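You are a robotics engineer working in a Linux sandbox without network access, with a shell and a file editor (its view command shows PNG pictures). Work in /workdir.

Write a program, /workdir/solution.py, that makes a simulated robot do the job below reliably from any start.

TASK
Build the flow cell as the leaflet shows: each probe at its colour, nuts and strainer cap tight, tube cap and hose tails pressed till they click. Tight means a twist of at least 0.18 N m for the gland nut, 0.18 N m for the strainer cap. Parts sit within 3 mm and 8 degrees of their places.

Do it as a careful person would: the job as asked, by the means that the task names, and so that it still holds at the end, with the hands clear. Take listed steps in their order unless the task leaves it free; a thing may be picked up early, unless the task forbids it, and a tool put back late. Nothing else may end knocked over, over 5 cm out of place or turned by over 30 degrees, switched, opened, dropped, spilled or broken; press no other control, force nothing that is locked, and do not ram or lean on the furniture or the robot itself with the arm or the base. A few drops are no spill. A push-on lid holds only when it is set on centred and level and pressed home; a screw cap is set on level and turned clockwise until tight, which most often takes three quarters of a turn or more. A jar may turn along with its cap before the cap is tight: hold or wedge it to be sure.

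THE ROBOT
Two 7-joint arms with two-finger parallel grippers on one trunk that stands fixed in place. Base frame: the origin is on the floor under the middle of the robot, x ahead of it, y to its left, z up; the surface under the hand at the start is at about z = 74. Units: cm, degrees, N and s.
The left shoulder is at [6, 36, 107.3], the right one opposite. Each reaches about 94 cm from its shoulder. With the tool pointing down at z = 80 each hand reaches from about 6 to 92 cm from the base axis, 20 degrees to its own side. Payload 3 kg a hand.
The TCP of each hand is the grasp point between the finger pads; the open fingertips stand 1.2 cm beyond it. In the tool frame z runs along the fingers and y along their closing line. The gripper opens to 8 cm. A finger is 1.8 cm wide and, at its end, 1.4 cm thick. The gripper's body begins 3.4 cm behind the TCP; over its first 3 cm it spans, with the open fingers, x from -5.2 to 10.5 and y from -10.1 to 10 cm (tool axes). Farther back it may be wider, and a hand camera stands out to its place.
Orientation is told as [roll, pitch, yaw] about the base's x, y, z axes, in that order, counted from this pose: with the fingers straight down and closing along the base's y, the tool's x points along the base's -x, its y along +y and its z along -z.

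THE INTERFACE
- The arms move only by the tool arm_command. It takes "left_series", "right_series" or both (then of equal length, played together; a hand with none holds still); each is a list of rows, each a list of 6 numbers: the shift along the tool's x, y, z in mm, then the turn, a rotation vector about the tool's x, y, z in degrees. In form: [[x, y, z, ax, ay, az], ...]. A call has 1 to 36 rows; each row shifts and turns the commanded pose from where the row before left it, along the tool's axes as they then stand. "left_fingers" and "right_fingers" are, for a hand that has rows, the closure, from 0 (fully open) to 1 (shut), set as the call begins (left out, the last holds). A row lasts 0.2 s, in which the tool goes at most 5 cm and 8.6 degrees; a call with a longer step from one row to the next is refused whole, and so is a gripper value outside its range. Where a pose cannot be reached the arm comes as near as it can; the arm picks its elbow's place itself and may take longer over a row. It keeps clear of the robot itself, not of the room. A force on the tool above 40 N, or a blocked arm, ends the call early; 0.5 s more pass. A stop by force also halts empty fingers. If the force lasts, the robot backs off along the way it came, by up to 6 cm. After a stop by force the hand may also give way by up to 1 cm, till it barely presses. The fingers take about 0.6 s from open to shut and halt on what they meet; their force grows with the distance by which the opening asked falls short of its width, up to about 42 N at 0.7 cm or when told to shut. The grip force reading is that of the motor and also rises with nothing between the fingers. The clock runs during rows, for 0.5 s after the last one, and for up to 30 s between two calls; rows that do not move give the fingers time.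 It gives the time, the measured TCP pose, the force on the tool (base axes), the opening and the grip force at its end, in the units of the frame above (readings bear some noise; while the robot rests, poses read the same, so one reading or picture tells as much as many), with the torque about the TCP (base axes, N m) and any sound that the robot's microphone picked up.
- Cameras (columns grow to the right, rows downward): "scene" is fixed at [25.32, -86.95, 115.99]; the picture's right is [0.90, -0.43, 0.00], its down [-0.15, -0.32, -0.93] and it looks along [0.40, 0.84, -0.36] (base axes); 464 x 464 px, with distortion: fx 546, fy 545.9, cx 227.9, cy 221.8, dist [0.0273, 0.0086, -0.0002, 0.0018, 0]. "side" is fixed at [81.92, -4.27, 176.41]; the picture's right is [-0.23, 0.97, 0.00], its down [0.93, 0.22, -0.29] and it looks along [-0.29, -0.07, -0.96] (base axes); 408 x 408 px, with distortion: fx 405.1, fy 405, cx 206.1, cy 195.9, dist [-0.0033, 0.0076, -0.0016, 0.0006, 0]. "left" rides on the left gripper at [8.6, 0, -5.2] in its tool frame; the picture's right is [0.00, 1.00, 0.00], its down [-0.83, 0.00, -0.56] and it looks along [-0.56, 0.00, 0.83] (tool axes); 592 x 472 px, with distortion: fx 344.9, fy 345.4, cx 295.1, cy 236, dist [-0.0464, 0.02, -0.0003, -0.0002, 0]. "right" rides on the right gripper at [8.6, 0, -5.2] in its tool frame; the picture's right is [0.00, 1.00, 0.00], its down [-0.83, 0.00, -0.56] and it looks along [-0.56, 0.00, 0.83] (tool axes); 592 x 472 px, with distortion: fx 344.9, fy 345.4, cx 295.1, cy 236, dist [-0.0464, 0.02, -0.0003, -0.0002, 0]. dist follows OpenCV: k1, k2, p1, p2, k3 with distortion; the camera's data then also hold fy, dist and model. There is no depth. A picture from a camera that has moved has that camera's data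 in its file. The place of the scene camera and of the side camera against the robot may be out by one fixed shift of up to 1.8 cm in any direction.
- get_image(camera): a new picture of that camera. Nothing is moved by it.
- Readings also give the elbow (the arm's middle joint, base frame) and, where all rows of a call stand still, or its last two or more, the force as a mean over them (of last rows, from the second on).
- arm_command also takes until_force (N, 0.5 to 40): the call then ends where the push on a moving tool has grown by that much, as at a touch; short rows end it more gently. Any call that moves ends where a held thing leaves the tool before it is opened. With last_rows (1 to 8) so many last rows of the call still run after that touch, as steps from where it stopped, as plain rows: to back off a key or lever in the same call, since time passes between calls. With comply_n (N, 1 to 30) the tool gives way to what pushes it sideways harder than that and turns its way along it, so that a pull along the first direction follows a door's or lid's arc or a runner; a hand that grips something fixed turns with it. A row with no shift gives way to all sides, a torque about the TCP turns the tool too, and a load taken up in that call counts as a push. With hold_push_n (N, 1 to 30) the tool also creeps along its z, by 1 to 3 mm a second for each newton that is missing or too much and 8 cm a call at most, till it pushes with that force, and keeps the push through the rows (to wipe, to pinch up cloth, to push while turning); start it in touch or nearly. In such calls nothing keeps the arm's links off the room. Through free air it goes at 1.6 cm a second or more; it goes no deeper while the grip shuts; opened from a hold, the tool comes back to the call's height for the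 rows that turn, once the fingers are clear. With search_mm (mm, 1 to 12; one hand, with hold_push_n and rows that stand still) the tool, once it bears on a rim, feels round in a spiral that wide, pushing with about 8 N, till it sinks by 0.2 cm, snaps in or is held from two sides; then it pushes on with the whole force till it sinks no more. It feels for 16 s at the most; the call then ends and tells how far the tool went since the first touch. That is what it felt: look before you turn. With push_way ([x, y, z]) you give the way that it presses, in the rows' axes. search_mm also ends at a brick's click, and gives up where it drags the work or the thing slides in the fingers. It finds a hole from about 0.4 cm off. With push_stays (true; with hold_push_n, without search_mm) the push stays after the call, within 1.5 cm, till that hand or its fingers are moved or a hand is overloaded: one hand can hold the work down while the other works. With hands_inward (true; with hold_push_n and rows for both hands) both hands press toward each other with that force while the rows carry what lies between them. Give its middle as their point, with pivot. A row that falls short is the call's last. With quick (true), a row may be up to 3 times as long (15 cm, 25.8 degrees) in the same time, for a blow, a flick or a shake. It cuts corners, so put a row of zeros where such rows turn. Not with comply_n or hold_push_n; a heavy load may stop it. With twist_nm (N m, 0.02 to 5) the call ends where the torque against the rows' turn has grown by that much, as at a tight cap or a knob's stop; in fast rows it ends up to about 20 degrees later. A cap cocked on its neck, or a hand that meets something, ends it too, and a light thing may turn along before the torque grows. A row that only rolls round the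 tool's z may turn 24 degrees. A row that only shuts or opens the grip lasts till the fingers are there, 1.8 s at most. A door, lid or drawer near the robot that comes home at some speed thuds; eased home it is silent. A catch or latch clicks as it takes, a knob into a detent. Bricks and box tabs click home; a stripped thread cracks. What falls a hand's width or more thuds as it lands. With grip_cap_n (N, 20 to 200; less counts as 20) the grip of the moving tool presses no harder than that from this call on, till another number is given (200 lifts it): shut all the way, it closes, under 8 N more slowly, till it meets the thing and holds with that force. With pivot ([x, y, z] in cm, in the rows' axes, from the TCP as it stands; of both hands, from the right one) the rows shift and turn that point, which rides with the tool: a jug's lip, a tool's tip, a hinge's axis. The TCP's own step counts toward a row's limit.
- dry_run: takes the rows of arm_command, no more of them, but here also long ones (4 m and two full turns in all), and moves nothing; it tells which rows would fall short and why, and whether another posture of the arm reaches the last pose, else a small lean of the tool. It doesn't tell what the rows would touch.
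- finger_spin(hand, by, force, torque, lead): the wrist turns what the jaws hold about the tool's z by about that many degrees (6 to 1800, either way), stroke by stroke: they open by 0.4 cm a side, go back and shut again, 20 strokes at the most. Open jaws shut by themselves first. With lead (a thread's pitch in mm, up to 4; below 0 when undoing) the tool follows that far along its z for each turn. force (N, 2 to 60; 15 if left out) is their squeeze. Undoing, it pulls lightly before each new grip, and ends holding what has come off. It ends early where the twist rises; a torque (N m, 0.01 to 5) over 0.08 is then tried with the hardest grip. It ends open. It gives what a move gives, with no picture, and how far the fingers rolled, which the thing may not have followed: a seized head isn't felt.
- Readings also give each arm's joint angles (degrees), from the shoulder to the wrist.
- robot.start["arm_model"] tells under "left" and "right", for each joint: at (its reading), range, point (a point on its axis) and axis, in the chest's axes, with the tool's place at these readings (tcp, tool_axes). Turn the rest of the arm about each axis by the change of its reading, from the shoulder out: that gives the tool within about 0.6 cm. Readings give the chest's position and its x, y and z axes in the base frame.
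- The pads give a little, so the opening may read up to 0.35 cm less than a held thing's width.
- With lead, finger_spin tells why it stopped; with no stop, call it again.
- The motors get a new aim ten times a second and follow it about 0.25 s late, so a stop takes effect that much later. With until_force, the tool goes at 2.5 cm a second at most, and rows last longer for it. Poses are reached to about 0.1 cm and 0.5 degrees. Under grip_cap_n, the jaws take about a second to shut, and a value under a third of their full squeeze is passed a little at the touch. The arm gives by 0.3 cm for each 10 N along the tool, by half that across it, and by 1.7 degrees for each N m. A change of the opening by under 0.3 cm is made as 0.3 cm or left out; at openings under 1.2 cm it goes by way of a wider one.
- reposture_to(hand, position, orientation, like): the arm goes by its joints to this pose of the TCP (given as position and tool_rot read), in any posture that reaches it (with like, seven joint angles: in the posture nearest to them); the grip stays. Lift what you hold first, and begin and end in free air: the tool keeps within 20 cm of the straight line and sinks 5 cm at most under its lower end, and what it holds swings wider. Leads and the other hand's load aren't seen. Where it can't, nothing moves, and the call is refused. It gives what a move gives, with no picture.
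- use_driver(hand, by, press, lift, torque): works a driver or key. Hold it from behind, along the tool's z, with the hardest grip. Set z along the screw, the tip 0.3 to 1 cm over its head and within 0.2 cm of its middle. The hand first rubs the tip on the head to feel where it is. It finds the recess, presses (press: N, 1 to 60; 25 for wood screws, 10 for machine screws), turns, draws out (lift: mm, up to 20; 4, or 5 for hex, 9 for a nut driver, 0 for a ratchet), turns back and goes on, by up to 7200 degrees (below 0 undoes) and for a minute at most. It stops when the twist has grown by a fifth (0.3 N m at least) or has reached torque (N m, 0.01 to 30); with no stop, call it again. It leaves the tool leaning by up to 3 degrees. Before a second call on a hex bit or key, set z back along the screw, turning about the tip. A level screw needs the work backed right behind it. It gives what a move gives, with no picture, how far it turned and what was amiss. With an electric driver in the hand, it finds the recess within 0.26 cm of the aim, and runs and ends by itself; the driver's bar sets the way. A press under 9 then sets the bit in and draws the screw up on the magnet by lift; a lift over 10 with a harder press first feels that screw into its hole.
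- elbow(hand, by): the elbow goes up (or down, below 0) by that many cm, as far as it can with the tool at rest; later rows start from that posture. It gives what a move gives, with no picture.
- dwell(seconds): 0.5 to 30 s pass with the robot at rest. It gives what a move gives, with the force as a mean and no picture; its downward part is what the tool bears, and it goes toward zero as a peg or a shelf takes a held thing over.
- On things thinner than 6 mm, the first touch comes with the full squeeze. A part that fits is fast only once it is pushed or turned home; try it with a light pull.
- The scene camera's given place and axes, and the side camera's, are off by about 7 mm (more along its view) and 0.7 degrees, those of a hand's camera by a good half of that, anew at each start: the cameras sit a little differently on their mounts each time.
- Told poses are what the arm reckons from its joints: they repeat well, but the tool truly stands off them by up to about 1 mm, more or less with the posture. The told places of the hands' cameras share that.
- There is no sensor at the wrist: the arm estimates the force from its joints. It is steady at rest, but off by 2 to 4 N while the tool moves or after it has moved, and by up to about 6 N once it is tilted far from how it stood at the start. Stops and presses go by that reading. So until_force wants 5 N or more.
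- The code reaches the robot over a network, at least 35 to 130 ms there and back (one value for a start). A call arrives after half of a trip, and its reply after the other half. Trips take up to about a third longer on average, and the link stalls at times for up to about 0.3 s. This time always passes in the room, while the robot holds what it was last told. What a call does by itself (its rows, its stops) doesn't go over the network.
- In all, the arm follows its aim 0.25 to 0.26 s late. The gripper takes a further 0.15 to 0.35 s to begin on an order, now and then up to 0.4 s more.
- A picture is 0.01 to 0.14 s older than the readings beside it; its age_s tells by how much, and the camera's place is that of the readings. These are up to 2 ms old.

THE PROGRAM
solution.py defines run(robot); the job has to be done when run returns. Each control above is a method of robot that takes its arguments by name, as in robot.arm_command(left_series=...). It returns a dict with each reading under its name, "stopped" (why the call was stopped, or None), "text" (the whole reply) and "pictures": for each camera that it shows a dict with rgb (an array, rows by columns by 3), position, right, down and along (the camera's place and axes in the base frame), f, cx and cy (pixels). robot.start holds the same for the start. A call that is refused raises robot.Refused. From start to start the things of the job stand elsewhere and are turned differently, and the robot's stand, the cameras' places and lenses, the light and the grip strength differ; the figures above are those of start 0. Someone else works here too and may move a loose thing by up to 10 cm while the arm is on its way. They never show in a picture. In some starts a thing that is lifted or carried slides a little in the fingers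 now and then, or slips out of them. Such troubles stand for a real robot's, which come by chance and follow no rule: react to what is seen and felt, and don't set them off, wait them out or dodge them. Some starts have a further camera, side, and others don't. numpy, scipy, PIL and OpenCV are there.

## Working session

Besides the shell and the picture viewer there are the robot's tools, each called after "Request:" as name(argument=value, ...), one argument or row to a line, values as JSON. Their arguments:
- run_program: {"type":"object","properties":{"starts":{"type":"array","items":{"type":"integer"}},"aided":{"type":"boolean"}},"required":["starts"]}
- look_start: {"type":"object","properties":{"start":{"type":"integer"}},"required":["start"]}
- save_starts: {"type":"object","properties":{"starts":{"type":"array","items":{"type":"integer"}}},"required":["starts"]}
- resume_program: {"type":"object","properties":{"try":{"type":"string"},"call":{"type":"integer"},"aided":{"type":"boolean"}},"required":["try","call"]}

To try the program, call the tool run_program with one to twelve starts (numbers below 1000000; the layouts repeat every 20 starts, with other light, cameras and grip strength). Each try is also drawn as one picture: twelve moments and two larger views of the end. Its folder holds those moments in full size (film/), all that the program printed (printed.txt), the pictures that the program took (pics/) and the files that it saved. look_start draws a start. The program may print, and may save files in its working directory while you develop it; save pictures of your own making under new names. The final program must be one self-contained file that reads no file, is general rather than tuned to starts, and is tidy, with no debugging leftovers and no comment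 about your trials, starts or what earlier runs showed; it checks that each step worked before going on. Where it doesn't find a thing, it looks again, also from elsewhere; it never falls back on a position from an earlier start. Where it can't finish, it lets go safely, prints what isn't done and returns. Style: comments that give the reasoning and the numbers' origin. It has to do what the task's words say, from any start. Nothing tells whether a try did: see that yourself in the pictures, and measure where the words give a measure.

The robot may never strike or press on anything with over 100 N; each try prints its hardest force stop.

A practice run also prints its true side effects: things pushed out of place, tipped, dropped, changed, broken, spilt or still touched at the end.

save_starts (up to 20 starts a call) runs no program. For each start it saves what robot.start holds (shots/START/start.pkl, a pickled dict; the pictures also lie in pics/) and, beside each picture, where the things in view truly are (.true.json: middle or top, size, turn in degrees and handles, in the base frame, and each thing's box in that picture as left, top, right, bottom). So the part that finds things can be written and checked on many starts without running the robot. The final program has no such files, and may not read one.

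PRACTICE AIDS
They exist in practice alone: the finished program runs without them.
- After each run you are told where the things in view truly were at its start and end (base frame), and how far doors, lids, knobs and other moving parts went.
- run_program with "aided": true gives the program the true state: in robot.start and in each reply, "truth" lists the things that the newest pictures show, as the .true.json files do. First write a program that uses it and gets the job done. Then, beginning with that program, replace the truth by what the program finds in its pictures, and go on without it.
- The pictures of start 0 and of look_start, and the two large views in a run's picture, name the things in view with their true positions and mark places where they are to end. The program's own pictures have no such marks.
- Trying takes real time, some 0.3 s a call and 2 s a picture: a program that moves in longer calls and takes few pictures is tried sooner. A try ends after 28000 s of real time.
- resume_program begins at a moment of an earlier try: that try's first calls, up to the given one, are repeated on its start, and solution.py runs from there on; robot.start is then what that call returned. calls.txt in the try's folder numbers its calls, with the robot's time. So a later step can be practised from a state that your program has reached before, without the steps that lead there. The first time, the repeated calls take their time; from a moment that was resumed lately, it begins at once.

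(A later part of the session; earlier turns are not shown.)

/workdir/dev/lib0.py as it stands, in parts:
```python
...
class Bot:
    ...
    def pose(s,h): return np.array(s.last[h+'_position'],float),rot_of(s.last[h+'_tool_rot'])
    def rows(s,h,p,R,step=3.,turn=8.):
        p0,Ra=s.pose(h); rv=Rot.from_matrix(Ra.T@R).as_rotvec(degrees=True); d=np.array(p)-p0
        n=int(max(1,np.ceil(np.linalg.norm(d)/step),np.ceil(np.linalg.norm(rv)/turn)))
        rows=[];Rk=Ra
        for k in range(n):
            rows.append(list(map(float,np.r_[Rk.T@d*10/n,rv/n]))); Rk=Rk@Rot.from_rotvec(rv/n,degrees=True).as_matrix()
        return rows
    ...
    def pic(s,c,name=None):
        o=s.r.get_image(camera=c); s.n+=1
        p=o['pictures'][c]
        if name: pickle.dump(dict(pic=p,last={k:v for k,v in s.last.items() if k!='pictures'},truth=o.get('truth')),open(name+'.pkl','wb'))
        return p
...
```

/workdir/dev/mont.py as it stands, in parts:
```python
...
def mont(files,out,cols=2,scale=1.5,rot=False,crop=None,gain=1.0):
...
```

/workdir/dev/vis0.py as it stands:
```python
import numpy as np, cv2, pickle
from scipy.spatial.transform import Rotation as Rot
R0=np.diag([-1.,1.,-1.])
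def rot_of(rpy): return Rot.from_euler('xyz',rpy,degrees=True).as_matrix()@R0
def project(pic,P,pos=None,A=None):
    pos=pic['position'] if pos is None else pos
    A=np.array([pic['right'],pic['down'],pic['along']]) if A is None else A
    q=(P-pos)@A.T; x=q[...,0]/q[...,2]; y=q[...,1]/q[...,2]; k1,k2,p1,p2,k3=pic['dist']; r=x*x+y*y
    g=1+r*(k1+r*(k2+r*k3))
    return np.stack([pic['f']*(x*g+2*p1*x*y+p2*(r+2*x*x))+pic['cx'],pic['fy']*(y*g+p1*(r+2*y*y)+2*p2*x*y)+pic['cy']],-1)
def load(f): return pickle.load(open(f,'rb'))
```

View /workdir/v/m.png

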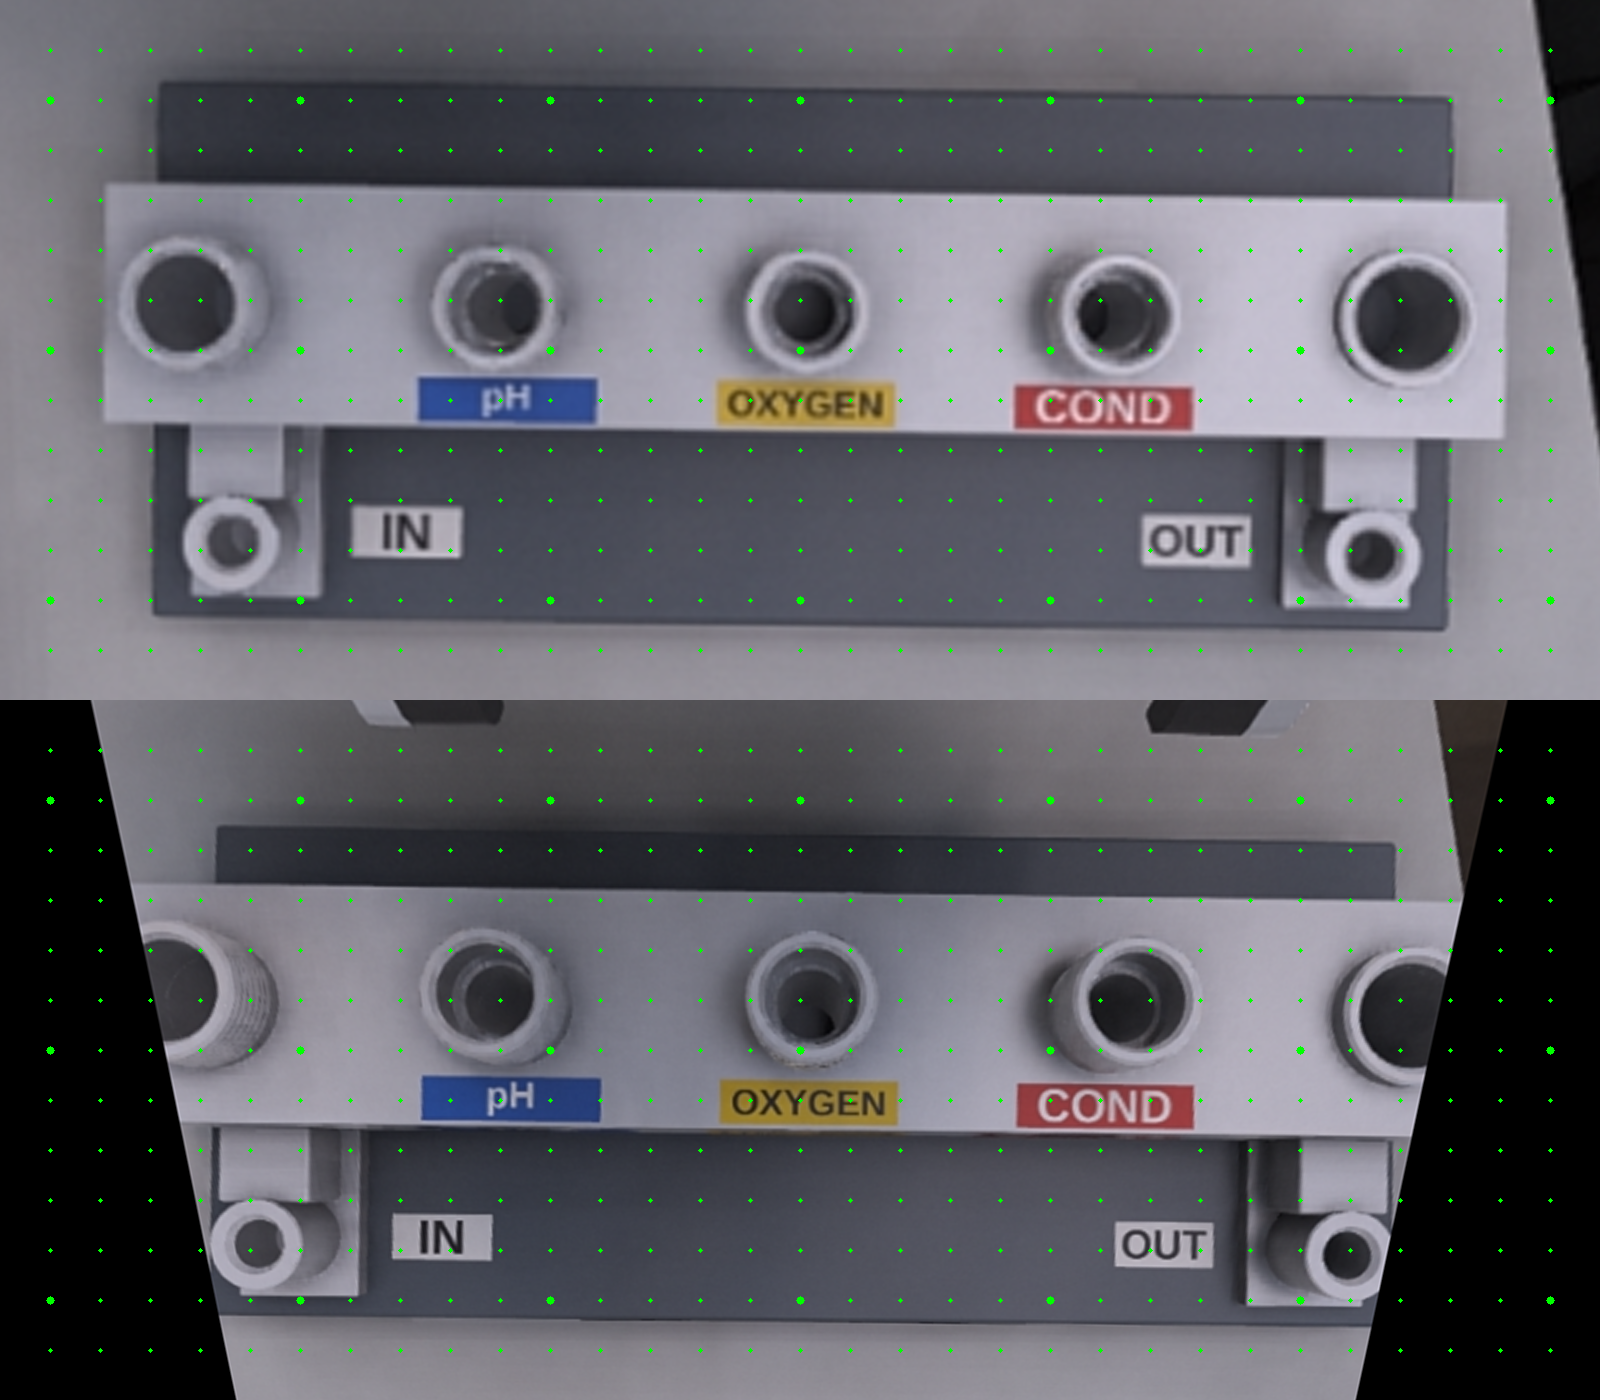

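```bash
cd /workdir; cat > dev/fitblock.py <<'E'
import sys; sys.path.insert(0,'dev')
from vis0 import *
from scipy.optimize import least_squares
D0=dict(L=14,w=2.4,y0=0.9,zt=78.6,la=-1.45,lb=-0.55,lw=1.8,r0=0.97,z0=79.8,r1=0.88,z1=79.8,r4=1.07,z4=78.9,sy=-4.0,zs=77.3,rs=0.52,ro=1.0,zp=75.2,ix=8.8,iy=-4.1,iw=1.25,ih=0.55,px=14.5,py=6.0,pitch=6.0,ex=12.0,sx=12.0)
def rect(x0,x1,y0,y1,z,sign,n=(8,3)):
    P=[];T=[]
    for (a,b,k) in (((x0,y0),(x1,y0),n[0]),((x1,y0),(x1,y1),n[1]),((x1,y1),(x0,y1),n[0]),((x0,y1),(x0,y0),n[1])):
        a=np.array(a);b=np.array(b)
        for t in (np.arange(k)+1)/(k+1): P.append([*(a+t*(b-a)),z]); T.append([*(sign*(b-a)/np.linalg.norm(b-a)),0])
    return np.array(P),np.array(T)
def circ(x,y,z,r,sign,n=20):
    a=np.arange(n)*2*np.pi/n
    return np.c_[x+r*np.cos(a),y+r*np.sin(a),np.full(n,z)],sign*np.c_[-np.sin(a),np.cos(a),0*a]
def model(d):
    F=[rect(-d['L'],d['L'],d['y0']-d['w'],d['y0']+d['w'],d['zt'],1,(40,6))]
    for i in(-1,0,1):
        F.append(rect(i*d['pitch']-d['lw'],i*d['pitch']+d['lw'],d['la'],d['lb'],d['zt'],-1)); F.append(circ(i*d['pitch'],d['y0'],d['z1'],d['r1'],-1))
    F.append(circ(-d['ex'],d['y0'],d['z0'],d['r0'],-1));F.append(circ(d['ex'],d['y0'],d['z4'],d['r4'],-1))
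    for s in(-1,1):
        F.append(circ(s*d['sx'],d['sy'],d['zs'],d['rs'],-1,12));F.append(circ(s*d['sx'],d['sy'],d['zs'],d['ro'],1))
        F.append(rect(s*d['ix']-d['iw'],s*d['ix']+d['iw'],d['iy']-d['ih'],d['iy']+d['ih'],d['zp'],1,(6,3)))
    F.append(rect(-d['px'],d['px'],-d['py'],d['py'],d['zp'],-1,(30,12)))
    return np.vstack([f[0] for f in F]),np.vstack([f[1] for f in F]),np.concatenate([np.full(len(f[0]),i) for i,f in enumerate(F)])
def place(P,b,vec=False):
    c,s=np.cos(b[2]),np.sin(b[2]); Q=P@np.array([[c,s,0],[-s,c,0],[0,0,1]])
    return Q if vec else Q+[b[0],b[1],0]
def campose(pic,he,slack=np.zeros(3)):
    A=np.array([pic['right'],pic['down'],pic['along']]); U,_,V=np.linalg.svd(A);A=U@V
    return pic['position']+he[:3]@A+slack,Rot.from_rotvec(he[3:]).as_matrix().T@A
def find(pic,P,T,pos,A,span):
    g=pic.setdefault('g',cv2.GaussianBlur(pic['rgb'].astype(np.float32).min(2),(0,0),0.6))
    u=project(pic,P,pos,A); t=project(pic,P+0.01*T,pos,A)-u; t/=np.linalg.norm(t,axis=1)[:,None]; n=np.c_[t[:,1],-t[:,0]]
    s=np.arange(-span-1,span+1.01,0.5)
    pr=0
    for k in(-1,0,1):
        q=(u[:,None]+s[None,:,None]*n[:,None]+k*t[:,None]).astype(np.float32); pr=pr+cv2.remap(g,q[...,0],q[...,1],cv2.INTER_LINEAR,borderValue=0)/3
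    d=pr[:,2:]-pr[:,:-2]; s=s[1:-1]; k=np.argmax(d[:,1:-1]*np.exp(-0.5*(s[1:-1]/span)**2),1)+1; i=np.arange(len(k))
    a,b,c=d[i,k-1],d[i,k],d[i,k+1]; ok=(b>=a)&(b>=c)&(b>4); off=s[k]+0.25*(a-c)/np.minimum(a-2*b+c,-1e-6)
    ok&=(u[:,0]>8)&(u[:,0]<584)&(u[:,1]>8)&(u[:,1]<464)&~((u[:,1]>315)&(abs(u[:,0]-295)>115))
    return u+np.clip(off,-span,span)[:,None]*n,n,ok
def vis(P,G,cam,d):
    ok=np.ones(len(P),bool)
    for z in (d['zt'],77.):
        t=(z-P[:,2])/(cam[2]-P[:,2]); q=P+t[:,None]*(cam-P); ok&=~((t>0.001)&(abs(q[:,0])<d['L']+.2)&(abs(q[:,1]-d['y0'])<d['w']+.2))
    pl=G==G.max(); ok&=~(pl&(((P[:,1]<-d['py']+.01)&(cam[1]<-d['py']))|((P[:,1]>d['py']-.01)&(cam[1]>d['py']))|((P[:,0]>d['px']-.01)&(cam[0]>d['px']))|((P[:,0]<-d['px']+.01)&(cam[0]<-d['px']))))
    bar=G==0; ok&=~(bar&(((P[:,1]<d['y0']-d['w']+.01)&(cam[1]<d['y0']-d['w']))|((P[:,1]>d['y0']+d['w']-.01)&(cam[1]>d['y0']+d['w']))|((P[:,0]>d['L']-.01)&(cam[0]>d['L']))|((P[:,0]<-d['L']+.01)&(cam[0]<-d['L']))))
    return ok
def solve(pics,b0,free,d=None,spans=(10,8,6,4,3,2,2),sig=0.03):
    d=dict(d or D0); n=len(pics); x=np.r_[b0,np.zeros(6),np.zeros(3*n),[d[k] for k in free]]; x0=x.copy()
    def un(x): 
        e=dict(d); e.update(zip(free,x[9+3*n:])); return e
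    for it,span in enumerate(spans):
        e=un(x);P,T,G=model(e);obs=[]
        for i,p in enumerate(pics):
            pos,A=campose(p,x[3:9],x[9+3*i:12+3*i]); q,nn,ok=find(p,place(P,x),place(T,x,True),pos,A,span)
            ok&=vis(P,G,place(pos-[x[0],x[1],0],[0,0,-x[2]]),e); obs.append((q,nn,ok))
        def res(x,split=False):
            W=place(model(un(x))[0],x); r=[]
            for i,(p,(q,nn,ok)) in enumerate(zip(pics,obs)):
                r.append(((project(p,W,*campose(p,x[3:9],x[9+3*i:12+3*i]))-q)*nn).sum(1)[ok])
            if split: return r
            r=np.concatenate(r); c=span/4; r=np.sign(r)*c*np.sqrt(np.log1p((r/c)**2))
            return np.r_[r,x[9:9+3*n]/sig,(x[9+3*n:]-x0[9+3*n:])*(100 if it<2 else 1),x[3:6]*1,x[6:9]*50]
        x=least_squares(res,x,max_nfev=8,x_scale='jac').x
    return x,un(x),res(x,True),obs
if __name__=='__main__':
    names='top top2 b-12 b-6 b0 b6 b12 c12 c0 c-12'.split()
    pics=[load(f'runs/003_start2/{n}.pkl')['pic'] for n in names]
    free=[k for k in D0 if k not in('px',)]
    x,d,r,obs=solve(pics,[57.7,-5.6,np.radians(170.6)],free)
    np.set_printoptions(precision=3,suppress=True,linewidth=150)
    print(x[:2],np.degrees(x[2]),x[3:6],np.degrees(x[6:9]));print(x[9:39].reshape(-1,3)); print({k:round(float(v),3) for k,v in d.items()}); print([(len(a),round(float(np.median(abs(a))),2)) for a in r])
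    pickle.dump((x,d),open('dev/blk2.pkl','wb'))
    from mont import mont
    ims=[]
    for i in (1,4,7,9):
        im=cv2.resize(pics[i]['rgb'][:,:,::-1],None,fx=2,fy=2,interpolation=cv2.INTER_CUBIC); u=project(pics[i],place(model(d)[0],x),*campose(pics[i],x[3:9],x[9+3*i:12+3*i]))
        for p,ok in zip(u,obs[i][2]): cv2.circle(im,tuple(((p*2+.5)*16).astype(int)),16,(0,255,0) if ok else (0,0,255),-1,cv2.LINE_AA,4)
        ims.append(im[:700])
    mont(ims,'v/m.png',2,0.85,True)
E
time python3 dev/fitblock.py
```

```text
[57.846 -5.522] 170.78222993521874 [ 0.388 -0.048  0.002] [-0.397 -0.257 -0.528]
[[ 0.023  0.02   0.015]
 [ 0.022  0.034  0.   ]
 [ 0.027 -0.006  0.037]
 [ 0.029 -0.003  0.012]
 [ 0.009 -0.013 -0.005]
 [ 0.     0.008  0.006]
 [-0.019 -0.035 -0.003]
 [-0.056 -0.003 -0.011]
 [-0.034 -0.001 -0.027]
 [-0.     0.    -0.024]]
{'L': 14.109, 'w': 2.408, 'y0': 0.992, 'zt': 78.422, 'la': -1.303, 'lb': -0.42, 'lw': 1.796, 'r0': 0.952, 'z0': 79.528, 'r1': 0.892, 'z1': 79.729, 'r4': 1.048, 'z4': 78.695, 'sy': -4.013, 'zs': 77.115, 'rs': 0.53, 'ro': 0.978, 'zp': 75.396, 'ix': 8.816, 'iy': -3.998, 'iw': 1.209, 'ih': 0.557, 'px': 14.5, 'py': 5.978, 'pitch': 6.008, 'ex': 12.011, 'sx': 12.015}
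[(377, 0.16), (383, 0.17), (172, 0.11), (239, 0.1), (303, 0.12), (239, 0.1), (182, 0.11), (160, 0.16), (233, 0.18), (148, 0.12)]
real	0m13.625s
user	0m18.988s
sys	0m0.160s
```

View /workdir/v/m.png

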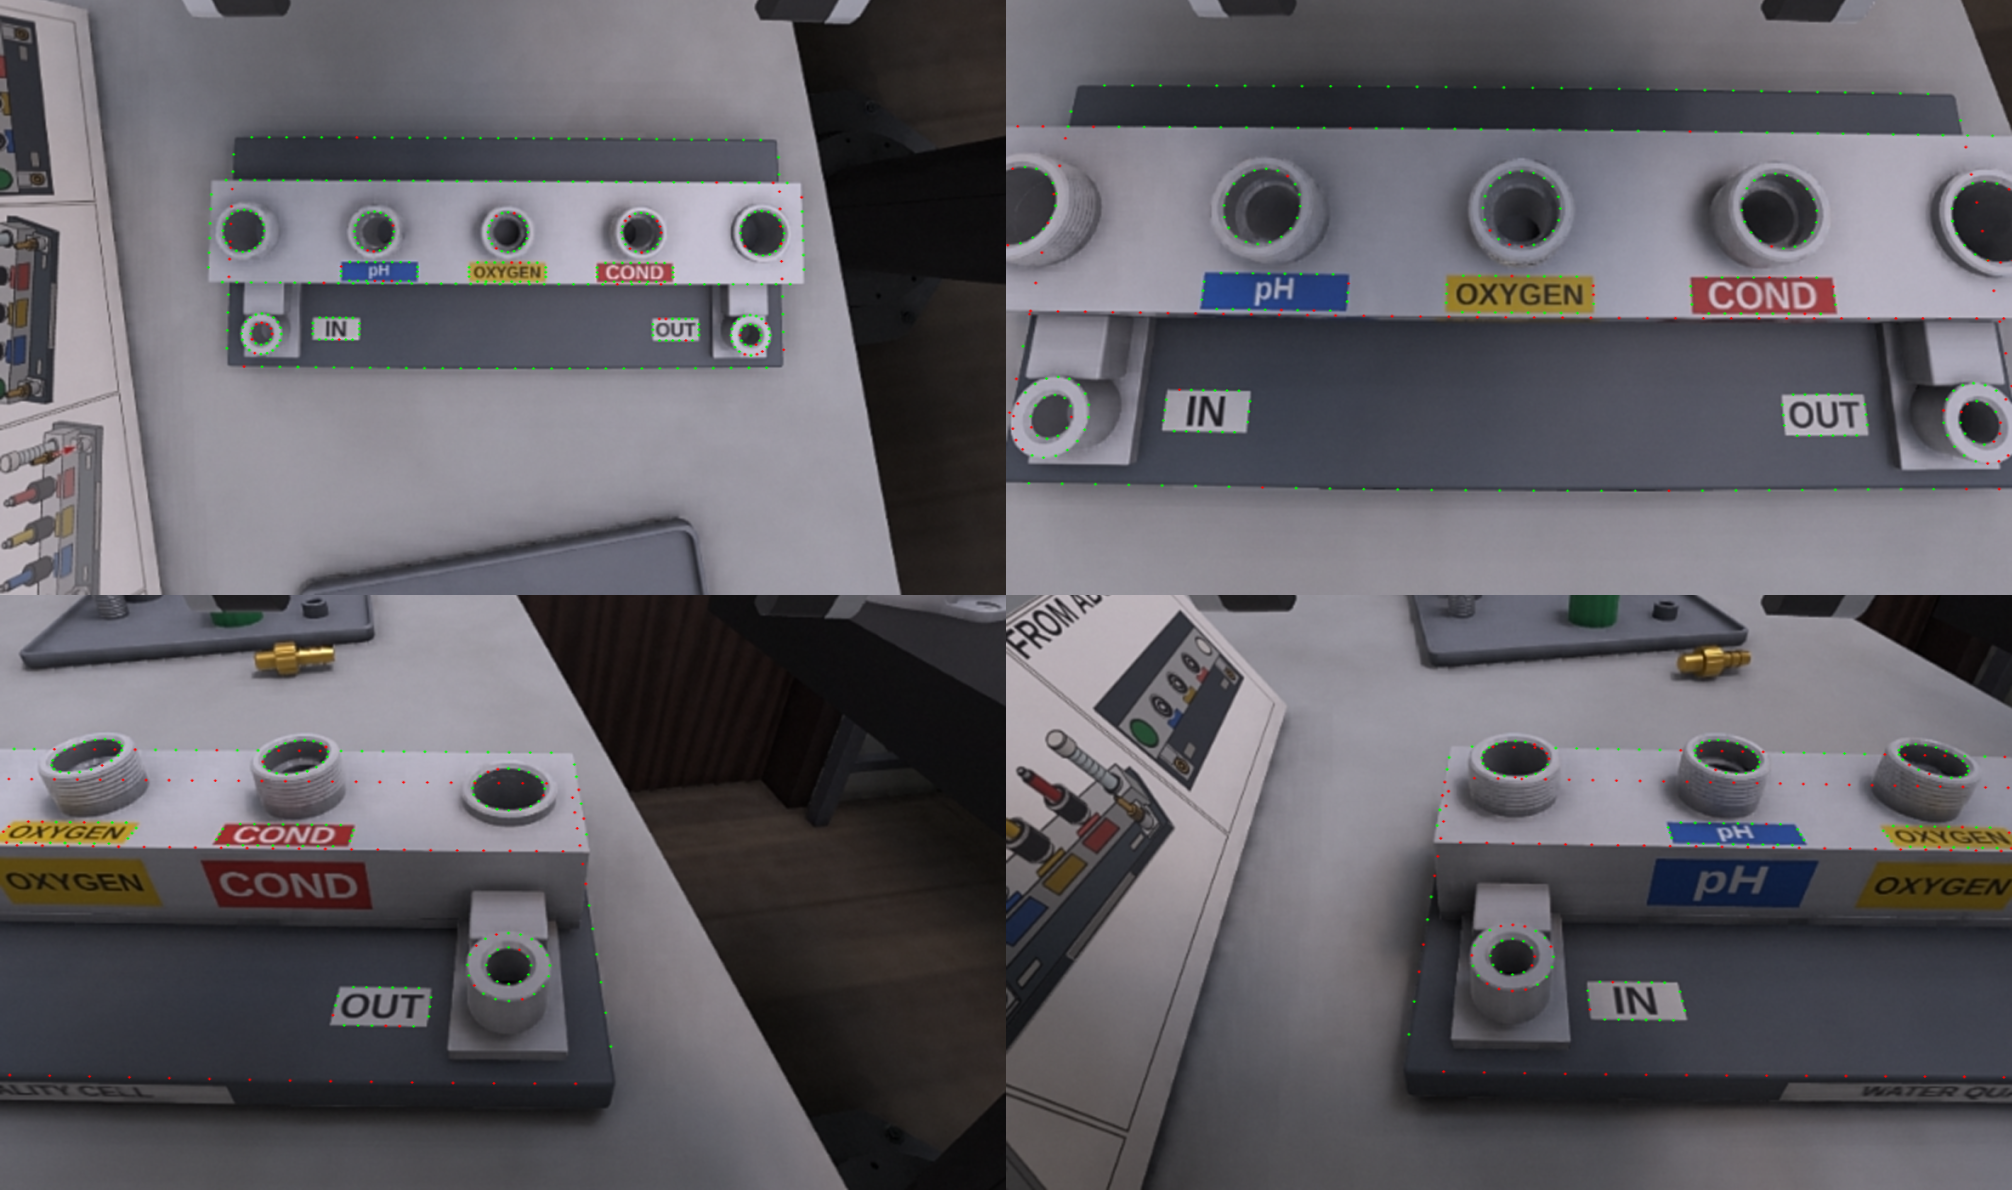

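```bash
cd /workdir
cat > /tmp/c.py <<'E'
import sys,json; sys.path.insert(0,'dev')
from fitblock import *
D=dict(L=14.1,w=2.4,y0=1.0,zt=78.5,la=-1.3,lb=-0.41,lw=1.795,r0=0.95,z0=79.6,r1=0.89,z1=79.8,r4=1.05,z4=78.78,sy=-4.0,zs=77.2,rs=0.53,ro=0.98,zp=75.48,ix=8.8,iy=-4.0,iw=1.205,ih=0.555,px=14.48,py=5.98,pitch=6.0,ex=12.0,sx=12.0)
np.set_printoptions(precision=3,suppress=True,linewidth=150)
ims=[]
for s in (1,3,5,7):
    t=json.load(open(f'shots/{s}/pics/000_scene.true.json'))['things'][0]
    for h in ('left','right'):
        L=[load(f'runs/004_start{s}/{h}_c{k}.pkl') for k in range(4)]; pics=[l['pic'] for l in L]
        x,d,r,obs=solve(pics,[*t['centre'][:2],np.radians(t['yaw'])],[],D)
        print(s,h,x[:2]-t['centre'][:2],round(np.degrees(x[2])-t['yaw'],2),x[3:6],np.degrees(x[6:9]),np.abs(x[9:21]).max().round(3),[(len(a),round(float(np.median(abs(a))),2)) for a in r])
        R=rot_of(L[0]['last'][h+'_tool_rot']); pos,A=campose(pics[0],x[3:9]); print('     told',(pics[0]['position']-L[0]['last'][h+'_position'])@R,'true',(pos-L[0]['last'][h+'_position'])@R,(A@R)[2])
        # fingers rectified to tool plane x=0.9
        Y,Z=np.meshgrid(np.arange(-7,7,0.015),np.arange(-2,2,0.015)); P=np.dstack([0*Y+0.9,Y,Z])@R.T+L[0]['last'][h+'_position']
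        uv=project(pics[0],P,pos,A).astype(np.float32); im=cv2.remap(pics[0]['rgb'][:,:,::-1],uv[...,0],uv[...,1],cv2.INTER_CUBIC); im=np.clip(im*1.5,0,255).astype(np.uint8)
        for y in (-5.4,-4,4,5.4): cv2.line(im,(int((y+7)/.015),0),(int((y+7)/.015),999),(0,255,0))
        for z in (0,1.2): cv2.line(im,(0,int((z+2)/.015)),(1999,int((z+2)/.015)),(0,255,0))
        ims.append(im)
from mont import mont
mont(ims,'v/m.png',2,1)
E
time python3 /tmp/c.py
```

```text
1 left [-0.096  0.016] 0.58 [-0.185  0.025 -0.466] [ 0.219  0.287 -0.079] 0.011 [(348, 0.15), (310, 0.14), (362, 0.15), (320, 0.17)]
     told [ 8.712 -0.057 -5.193] true [ 8.953 -0.242 -5.592] [-0.559  0.005  0.829]
1 right [-0.139  0.159] 0.51 [-0.064  0.014  0.246] [-0.38   0.295  0.099] 0.027 [(313, 0.24), (281, 0.2), (280, 0.17), (280, 0.2)]
     told [ 8.726 -0.032 -5.232] true [ 8.576 -0.096 -5.036] [-0.566  0.005  0.824]
3 left [-0.111  0.018] 0.14 [-0.028 -0.33  -0.345] [-0.498 -0.131  0.664] 0.015 [(297, 0.17), (311, 0.17), (298, 0.2), (284, 0.19)]
     told [ 8.717  0.019 -5.176] true [ 9.183 -0.009 -5.275] [-0.57  -0.001  0.821]
3 right [-0.087  0.062] 0.92 [ 0.143 -0.017 -0.629] [-0.05   0.346 -0.495] 0.029 [(340, 0.18), (315, 0.12), (346, 0.14), (323, 0.12)]
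     told [ 8.78   0.023 -5.233] true [ 9.147  0.165 -5.743] [-0.564  0.007  0.826]
5 left [0.002 0.016] 0.47 [-0.354  0.177 -0.278] [0.009 0.304 0.078] 0.031 [(357, 0.17), (291, 0.21), (299, 0.19), (339, 0.16)]
     told [ 8.656  0.049 -5.226] true [ 8.667 -0.304 -5.555] [-0.562  0.004  0.827]
5 right [0.035 0.048] 0.03 [-0.264  0.1   -0.206] [-0.53  -0.398  0.435] 0.016 [(373, 0.14), (298, 0.12), (322, 0.13), (309, 0.18)]
     told [ 8.669  0.012 -5.264] true [ 8.703 -0.252 -5.49 ] [-0.57  -0.007  0.822]
7 left [0.045 0.058] 0.89 [0.205 0.083 0.853] [ 0.033  0.287 -0.52 ] 0.031 [(373, 0.12), (297, 0.08), (314, 0.19), (327, 0.18)]
     told [ 8.69   0.049 -5.214] true [ 8.141  0.253 -4.557] [-0.564  0.005  0.826]
7 right [0.051 0.123] -0.39 [ 0.481 -0.202 -0.674] [-0.022 -0.512  0.389] 0.021 [(355, 0.18), (301, 0.18), (299, 0.19), (304, 0.17)]
     told [ 8.714  0.14  -5.261] true [ 9.261  0.62  -5.703] [-0.564 -0.008  0.825]
real	0m25.687s
user	0m45.945s
sys	0m0.156s
```

View /workdir/v/m.png

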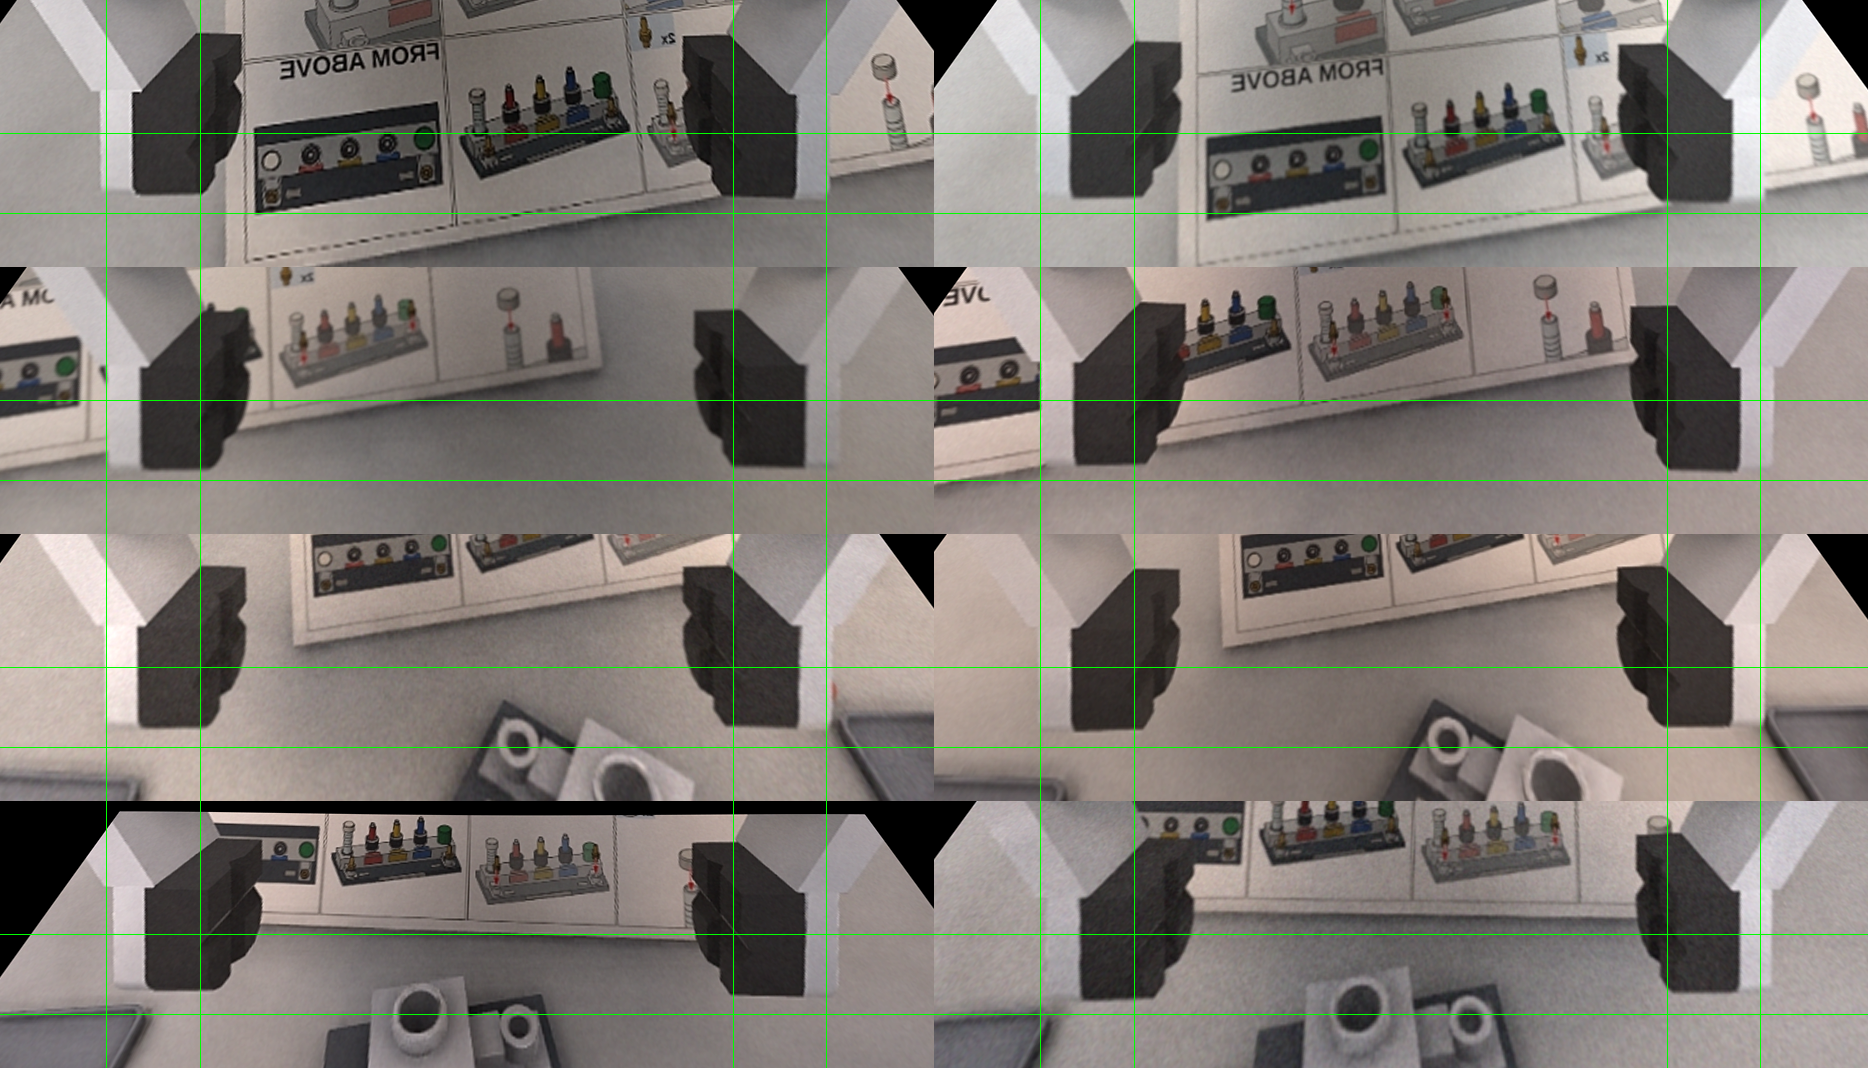

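```bash
cd /workdir; cat > dev/e4.py <<'E'
def run(robot):
    b=Bot(robot); np.set_printoptions(precision=2,suppress=True,linewidth=150); h='left'
    cp,cR=b.pose(h)
    def rep(tag):
        p,R=b.pose(h); print(tag,'t',b.last['time_s'],'err mm',(p-cp)*10,'deg',Rot.from_matrix(R@cR.T).as_rotvec(degrees=True),'F',b.last[h+'_ft_force'],b.last[h+'_ft_torque'],b.last['stopped'])
    def rel(p,R,step=4.5,still=0,**kw):
        nonlocal cp,cR
        rv=Rot.from_matrix(cR.T@R).as_rotvec(degrees=True); d=np.array(p)-cp
        n=int(max(1,np.ceil(np.linalg.norm(d)/step),np.ceil(np.linalg.norm(rv)/8.4))); rows=[];Rk=cR
        for k in range(n):
            rows.append(list(map(float,np.r_[Rk.T@d*10/n,rv/n]))); Rk=Rk@Rot.from_rotvec(rv/n,degrees=True).as_matrix()
        b.last=robot.arm_command(left_series=rows+[[0]*6]*still,**kw); cp,cR=np.array(p,float),R
    for p,o in [([60,10,92],[0,0,0]),([65,-5,90],[0,0,-60]),([50,30,90],[0,10,40]),([60,10,92],[0,0,0])]:
        rel(p,rot_of(o)); rep('big')
        rel(p,rot_of(o)); rep('   zero')
    for d in ([.03,0,0],[.03,0,0],[.03,0,0],[-.03,0,0],[-.03,0,0],[0,.05,0],[0,.05,0],[0,-.05,0],[0,-.1,0],[0,0,-1]):
        rel(cp+d,cR); rep(str(d))
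    rel(cp+[0,0,-3],cR,0.5,until_force=5); rep('until')
    rel(cp+[0,0,3],cR,1,still=2); rep('up')
    for f in (0.5,0.6,0.62,0.9,1,0.75):
        rel(cp,cR,left_fingers=f); print(f,b.last['time_s'],b.last['left_finger_gap'],b.last['left_finger_force'])
    rel(cp+[0,0,1],cR,left_fingers=0.3); print(b.last['time_s'],b.last['left_finger_gap'])
    rel(cp,cR@Rot.from_euler('z',48,degrees=True).as_matrix(),twist_nm=0.2); rep('twist'); print(b.last['text'])
    o=robot.dry_run(left_series=[[-400,0,0,0,0,0]]); print(o['text'],[k for k in o])
    o=robot.dry_run(left_series=[[-100,0,0,0,0,0],[0,0,0,0,0,300]]); print(o['text'])
    o=robot.dry_run(left_series=[[-10,0,0,0,0,0]]); print(o['text'])
    o=robot.dry_run(left_series=[[0,-390,-150,0,0,0]]); print(o['text'])
    o=robot.get_image(camera='left'); print(o['text'],[k for k in o])
E
cat dev/lib0.py dev/e4.py > solution.py
```

```text
(no output)
```

Request:
run_program(
  starts=[4],
)

```text
start 4: the program ran to its end; ended at 32 s after 33 calls; force stops 0; side effects: none; picture: runs/005_start4/film.png
truly, at the start (base frame, cm): flow cell block middle [66.2, -6.0, 76.9], turned -89.0 degrees; probe seal middle [54.7, 10.1, 74.8], turned 148.0 degrees; acidity probe middle [73.1, 23.0, 78.9], turned -90.0 degrees; probe seal middle [75.0, 8.3, 74.8], turned 171.0 degrees; oxygen probe middle [73.1, 16.0, 78.9], turned -90.0 degrees; probe seal middle [74.0, 26.3, 75.3], turned -172.0 degrees; conductivity probe middle [73.1, 30.0, 78.9], turned -90.0 degrees; strainer screen middle [60.4, -47.0, 77.2], turned -140.0 degrees; sight tube middle [70.8, -38.7, 79.3], turned -95.0 degrees; meter float middle [57.6, -32.3, 75.4], turned -163.0 degrees; gland nut middle [66.5, 30.0, 75.8],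 turned -90.0 degrees; gland nut middle [66.5, 23.0, 75.8], turned -90.0 degrees; gland nut middle [65.2, 13.2, 75.8], turned -113.0 degrees; strainer cap middle [62.3, -31.3, 76.1], turned -177.0 degrees; tube cap middle [66.0, -39.0, 75.2], turned -82.0 degrees; hose tail middle [56.7, -23.9, 74.9], turned 176.0 degrees
truly, at the end (base frame, cm): flow cell block middle [66.2, -6.0, 76.9], turned -89.0 degrees; probe seal middle [54.7, 10.1, 74.8], turned 148.0 degrees; acidity probe middle [73.1, 23.0, 78.9], turned -90.0 degrees; probe seal middle [75.0, 8.3, 74.8], turned 171.0 degrees; oxygen probe middle [73.1, 16.0, 78.9], turned -90.0 degrees; probe seal middle [74.0, 26.3, 75.3], turned -172.0 degrees; conductivity probe middle [73.1, 30.0, 78.9], turned -90.0 degrees; strainer screen middle [60.4, -47.0, 77.2], turned -140.0 degrees; sight tube middle [70.8, -38.7, 79.3], turned -95.0 degrees; meter float middle [57.6, -32.3, 75.4], turned -163.0 degrees; gland nut middle [66.5, 30.0, 75.8], turned -90.0 degrees; gland nut middle [66.5, 23.0, 75.8], turned -90.0 degrees; gland nut middle [65.2, 13.2, 75.8], turned -113.0 degrees; strainer cap middle [62.3, -31.3, 76.1], turned -177.0 degrees; tube cap middle [66.0, -39.0, 75.2], turned -82.0 degrees; hose tail middle [56.7, -23.9, 74.9], turned 176.0 degrees
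 [ 0.9  0.  -0.2] deg [-0.1  0.  -0.1] F [-2.1, -1.9, -1.8] [0.22, -0.03, -0.01] None
[0, 0.05, 0] t 15.6 err mm [ 0.1  0.4 -0.2] deg [-0.1  0.  -0.1] F [-2.2, -0.1, -0.9] [0.05, -0.11, 0.04] None
[0, 0.05, 0] t 16.4 err mm [ 0.2 -0.2 -0.2] deg [-0.1  0.  -0.1] F [-2.2, -0.1, -1.0] [0.05, -0.11, 0.03] None
[0, -0.05, 0] t 17.2 err mm [ 0.1  0.3 -0.2] deg [-0.1  0.  -0.1] F [-2.2, -0.2, -0.8] [0.06, -0.11, 0.03] None
[0, -0.1, 0] t 17.9 err mm [ 0.3 -0.2  0. ] deg [-0.1  0.  -0.1] F [-1.1, -0.8, -1.0] [0.12, -0.01, 0.06] None
[0, 0, -1] t 18.7 err mm [ 0.1 -0.4 -0.3] deg [-0.1  0.  -0.1] F [-0.3, -0.2, -1.9] [0.09, 0.02, 0.17] None
until t 20.4 err mm [ 0.  -0.7 -0.3] deg [-0.1  0.  -0.1] F [-2.8, 0.7, 0.1] [0.02, -0.27, 0.14] None
up t 22.0 err mm [ 0.2 -0.3 -0.3] deg [-0.1  0.  -0.1] F [-0.9, 0.8, -1.5] [-0.02, 0.04, -0.04] None
0.5 23.3 4.0 0.0
0.6 24.5 3.18 0.1
0.62 25.2 3.18 0.1
0.9 26.4 0.81 0.1
1 27.4 0.0 33.4
0.75 28.5 2.0 0.1
29.8 5.59
twist t 31.6 err mm [ 0.  -0.1  0.1] deg [ 0.07 -0.07 -0.1 ] F [-1.6, -0.7, -1.2] [0.13, -0.22, 0.06] None
time_s: 31.6
left_position: [60.03, 9.94, 92.01]
left_tool_rot: [0.1, 0.0, -48.1]
left_ft_force: [-1.6, -0.7, -1.2]
left_ft_torque: [0.13, -0.22, 0.06]
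left_finger_gap: 5.59
left_finger_force: 0.1
left_joint angles: [9.9, 20.4, 16.5, 115.7, -8.1, 44.9, -16.8]
left_elbow: [23.81, 30.48, 134.09]
right_position: [47.07, -20.6, 100.47]
right_tool_rot: [0.0, 0.0, 0.0]
right_ft_force: [0.9, -0.1, 1.1]
right_ft_torque: [-0.01, 0.1, 0.04]
right_finger_gap: 7.99
right_finger_force: 0.0
right_joint angles: [11.7, -13.8, 8.8, 144.3, 2.8, 49.3, 18.5]
right_elbow: [6.09, -34.71, 139.88]
left joints allow a turn about the tool's z of: [220.0, -140.0]
chest position: [0.01, -0.01, 107.3]
chest axes: [[1.0, 0.0, 0.0], [0.0, 1.0, 0.0], [0.0, 0.0, 1.0]]
left hand would fall short: row 1 (row 1: the arm is stretched; short by 18.2 cm and 0.0 degrees; no clear posture reaches the last pose from here) ['stopped', 'text', 'left hand would fall short', 'pictures']
left hand would fall short: row 2 (row 2: joint 7 at its end (1 is at the shoulder); short by 0.0 cm and 77.0 degrees; another posture of the arm reaches the last pose)
every row is in reach
left hand would fall short: row 1 (row 1: the arm would meet the other arm; short by 14.4 cm and 0.0 degrees; no clear posture reaches the last pose from here; it does with the tool turned by [-22.0, -20.0, 0.0] degrees about the base axes)
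taken ['stopped', 'text', 'taken', 'pictures']
```

```bash
cd /workdir; head -30 runs/005_start4/printed.txt | cut -c1-170
```

```text
big t 1.4 err mm [ 0.4 -0.8 -0.1] deg [ 0.   0.1 -0.1] F [-2.5, -0.6, -0.6] [0.05, -0.22, 0.07] None
   zero t 2.1 err mm [ 0.1 -0.1 -0.1] deg [-0.1  0.  -0.1] F [-2.0, 0.0, 0.5] [0.01, -0.22, 0.05] None
big t 4.3 err mm [ 0.4  0.6 -0.3] deg [ 0.31  0.06 -0.4 ] F [-2.8, -1.2, -0.1] [0.08, -0.2, 0.08] None
   zero t 5.1 err mm [ 0.1  0.6 -0.4] deg [ 0.14 -0.04 -0.2 ] F [-2.9, -1.2, 0.6] [0.08, -0.16, 0.07] None
big t 8.0 err mm [ 0.   0.4 -0.9] deg [-0.23 -0.19  0.25] F [-1.4, -0.9, -0.7] [0.02, -0.16, 0.11] None
   zero t 8.8 err mm [ 0.1 -0.1 -0.6] deg [-0.09 -0.2  -0.07] F [0.1, 0.0, 0.0] [-0.04, -0.03, 0.12] None
big t 10.3 err mm [ 0.  -0.8 -0.2] deg [ 0.1  0.4 -0. ] F [-1.7, 1.7, -0.6] [-0.13, -0.03, 0.0] None
   zero t 11.1 err mm [-0.2 -0.3 -0.1] deg [-0.1  0.  -0.1] F [-1.1, 0.7, -2.6] [0.02, 0.03, -0.05] None
[0.03, 0, 0] t 11.8 err mm [-0.4  0.   0. ] deg [-0.1  0.  -0.1] F [-1.1, 0.6, -2.6] [0.03, 0.03, -0.05] None
[0.03, 0, 0] t 12.6 err mm [ 0.6  0.  -0.2] deg [-0.1  0.  -0.1] F [-2.1, -2.0, -1.8] [0.22, -0.04, 0.0] None
[0.03, 0, 0] t 13.4 err mm [ 0.3  0.  -0.2] deg [-0.1  0.  -0.1] F [-2.1, -1.9, -1.8] [0.21, -0.04, -0.01] None
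[-0.03, 0, 0] t 14.1 err mm [ 0.6  0.  -0.2] deg [-0.1  0.  -0.1] F [-2.2, -2.0, -1.8] [0.22, -0.04, 0.0] None
[-0.03, 0, 0] t 14.9 err mm [ 0.9  0.  -0.2] deg [-0.1  0.  -0.1] F [-2.1, -1.9, -1.8] [0.22, -0.03, -0.01] None
[0, 0.05, 0] t 15.6 err mm [ 0.1  0.4 -0.2] deg [-0.1  0.  -0.1] F [-2.2, -0.1, -0.9] [0.05, -0.11, 0.04] None
[0, 0.05, 0] t 16.4 err mm [ 0.2 -0.2 -0.2] deg [-0.1  0.  -0.1] F [-2.2, -0.1, -1.0] [0.05, -0.11, 0.03] None
[0, -0.05, 0] t 17.2 err mm [ 0.1  0.3 -0.2] deg [-0.1  0.  -0.1] F [-2.2, -0.2, -0.8] [0.06, -0.11, 0.03] None
[0, -0.1, 0] t 17.9 err mm [ 0.3 -0.2  0. ] deg [-0.1  0.  -0.1] F [-1.1, -0.8, -1.0] [0.12, -0.01, 0.06] None
[0, 0, -1] t 18.7 err mm [ 0.1 -0.4 -0.3] deg [-0.1  0.  -0.1] F [-0.3, -0.2, -1.9] [0.09, 0.02, 0.17] None
until t 20.4 err mm [ 0.  -0.7 -0.3] deg [-0.1  0.  -0.1] F [-2.8, 0.7, 0.1] [0.02, -0.27, 0.14] None
up t 22.0 err mm [ 0.2 -0.3 -0.3] deg [-0.1  0.  -0.1] F [-0.9, 0.8, -1.5] [-0.02, 0.04, -0.04] None
0.5 23.3 4.0 0.0
0.6 24.5 3.18 0.1
0.62 25.2 3.18 0.1
0.9 26.4 0.81 0.1
1 27.4 0.0 33.4
0.75 28.5 2.0 0.1
29.8 5.59
twist t 31.6 err mm [ 0.  -0.1  0.1] deg [ 0.07 -0.07 -0.1 ] F [-1.6, -0.7, -1.2] [0.13, -0.22, 0.06] None
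time_s: 31.6
left_position: [60.03, 9.94, 92.01]
```

```bash
cd /workdir
cat > /tmp/d.py <<'E'
import sys,json; sys.path.insert(0,'dev')
from fitblock import *
from mont import mont
x,d=pickle.load(open('dev/blk2.pkl','rb')); ims=[]
def side(n,c,he,z0=74,H=11,W=2.2,flat=None):
    pic=load(f'runs/003_start2/{n}.pkl')['pic']; pos,A=campose(pic,he)
    v=np.r_[np.array(c)-pos[:2],0]; v/=np.linalg.norm(v); s=np.cross(v,[0,0,1]); up=np.array([0,0,1.]); o=np.r_[c,z0]
    if flat is not None: up=np.array([np.cos(flat),np.sin(flat),0]); s=np.cross([0,0,1],up); o=np.r_[c,74.9]-up*3
    S,Z=np.meshgrid(np.arange(-W,W,0.0125),np.arange(H,0,-0.0125)); P=o+S[...,None]*s+Z[...,None]*up
    uv=project(pic,P,pos,A).astype(np.float32); im=cv2.remap(pic['rgb'][:,:,::-1],uv[...,0],uv[...,1],cv2.INTER_CUBIC); im=np.clip(im*1.5,0,255).astype(np.uint8)
    for z in np.arange(0,H,.5):
        for q in np.arange(-2,2.1,.5): cv2.circle(im,(int((q+W)*80),int((H-z)*80)),2 if (z%1==0 and q%1==0) else 1,(0,255,0),-1)
        if z%1==0: cv2.putText(im,str(int(z)),(2,int((H-z)*80)),0,.5,(0,255,255))
    ims.append(im)
he=x[3:9]; z=np.zeros(6)
side('tail_b',[55,-24.5],he,flat=np.radians(185)); side('tube',[68.3,-39.3],he); side('tube',[68.9,-35.1],he); side('float',[57.3,-38.7],he);side('float',[60,-33.1],he)
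side('float',[60.5,-44.7],he); side('probes',[67.2,22],z); side('seal2',[67.2,22],z); side('seal2',[60.6,21.9],z);side('seal2',[51.3,19],z)
mont(ims,'v/m.png',5,1)
E
python3 /tmp/d.py
```

```text
(no output)
```

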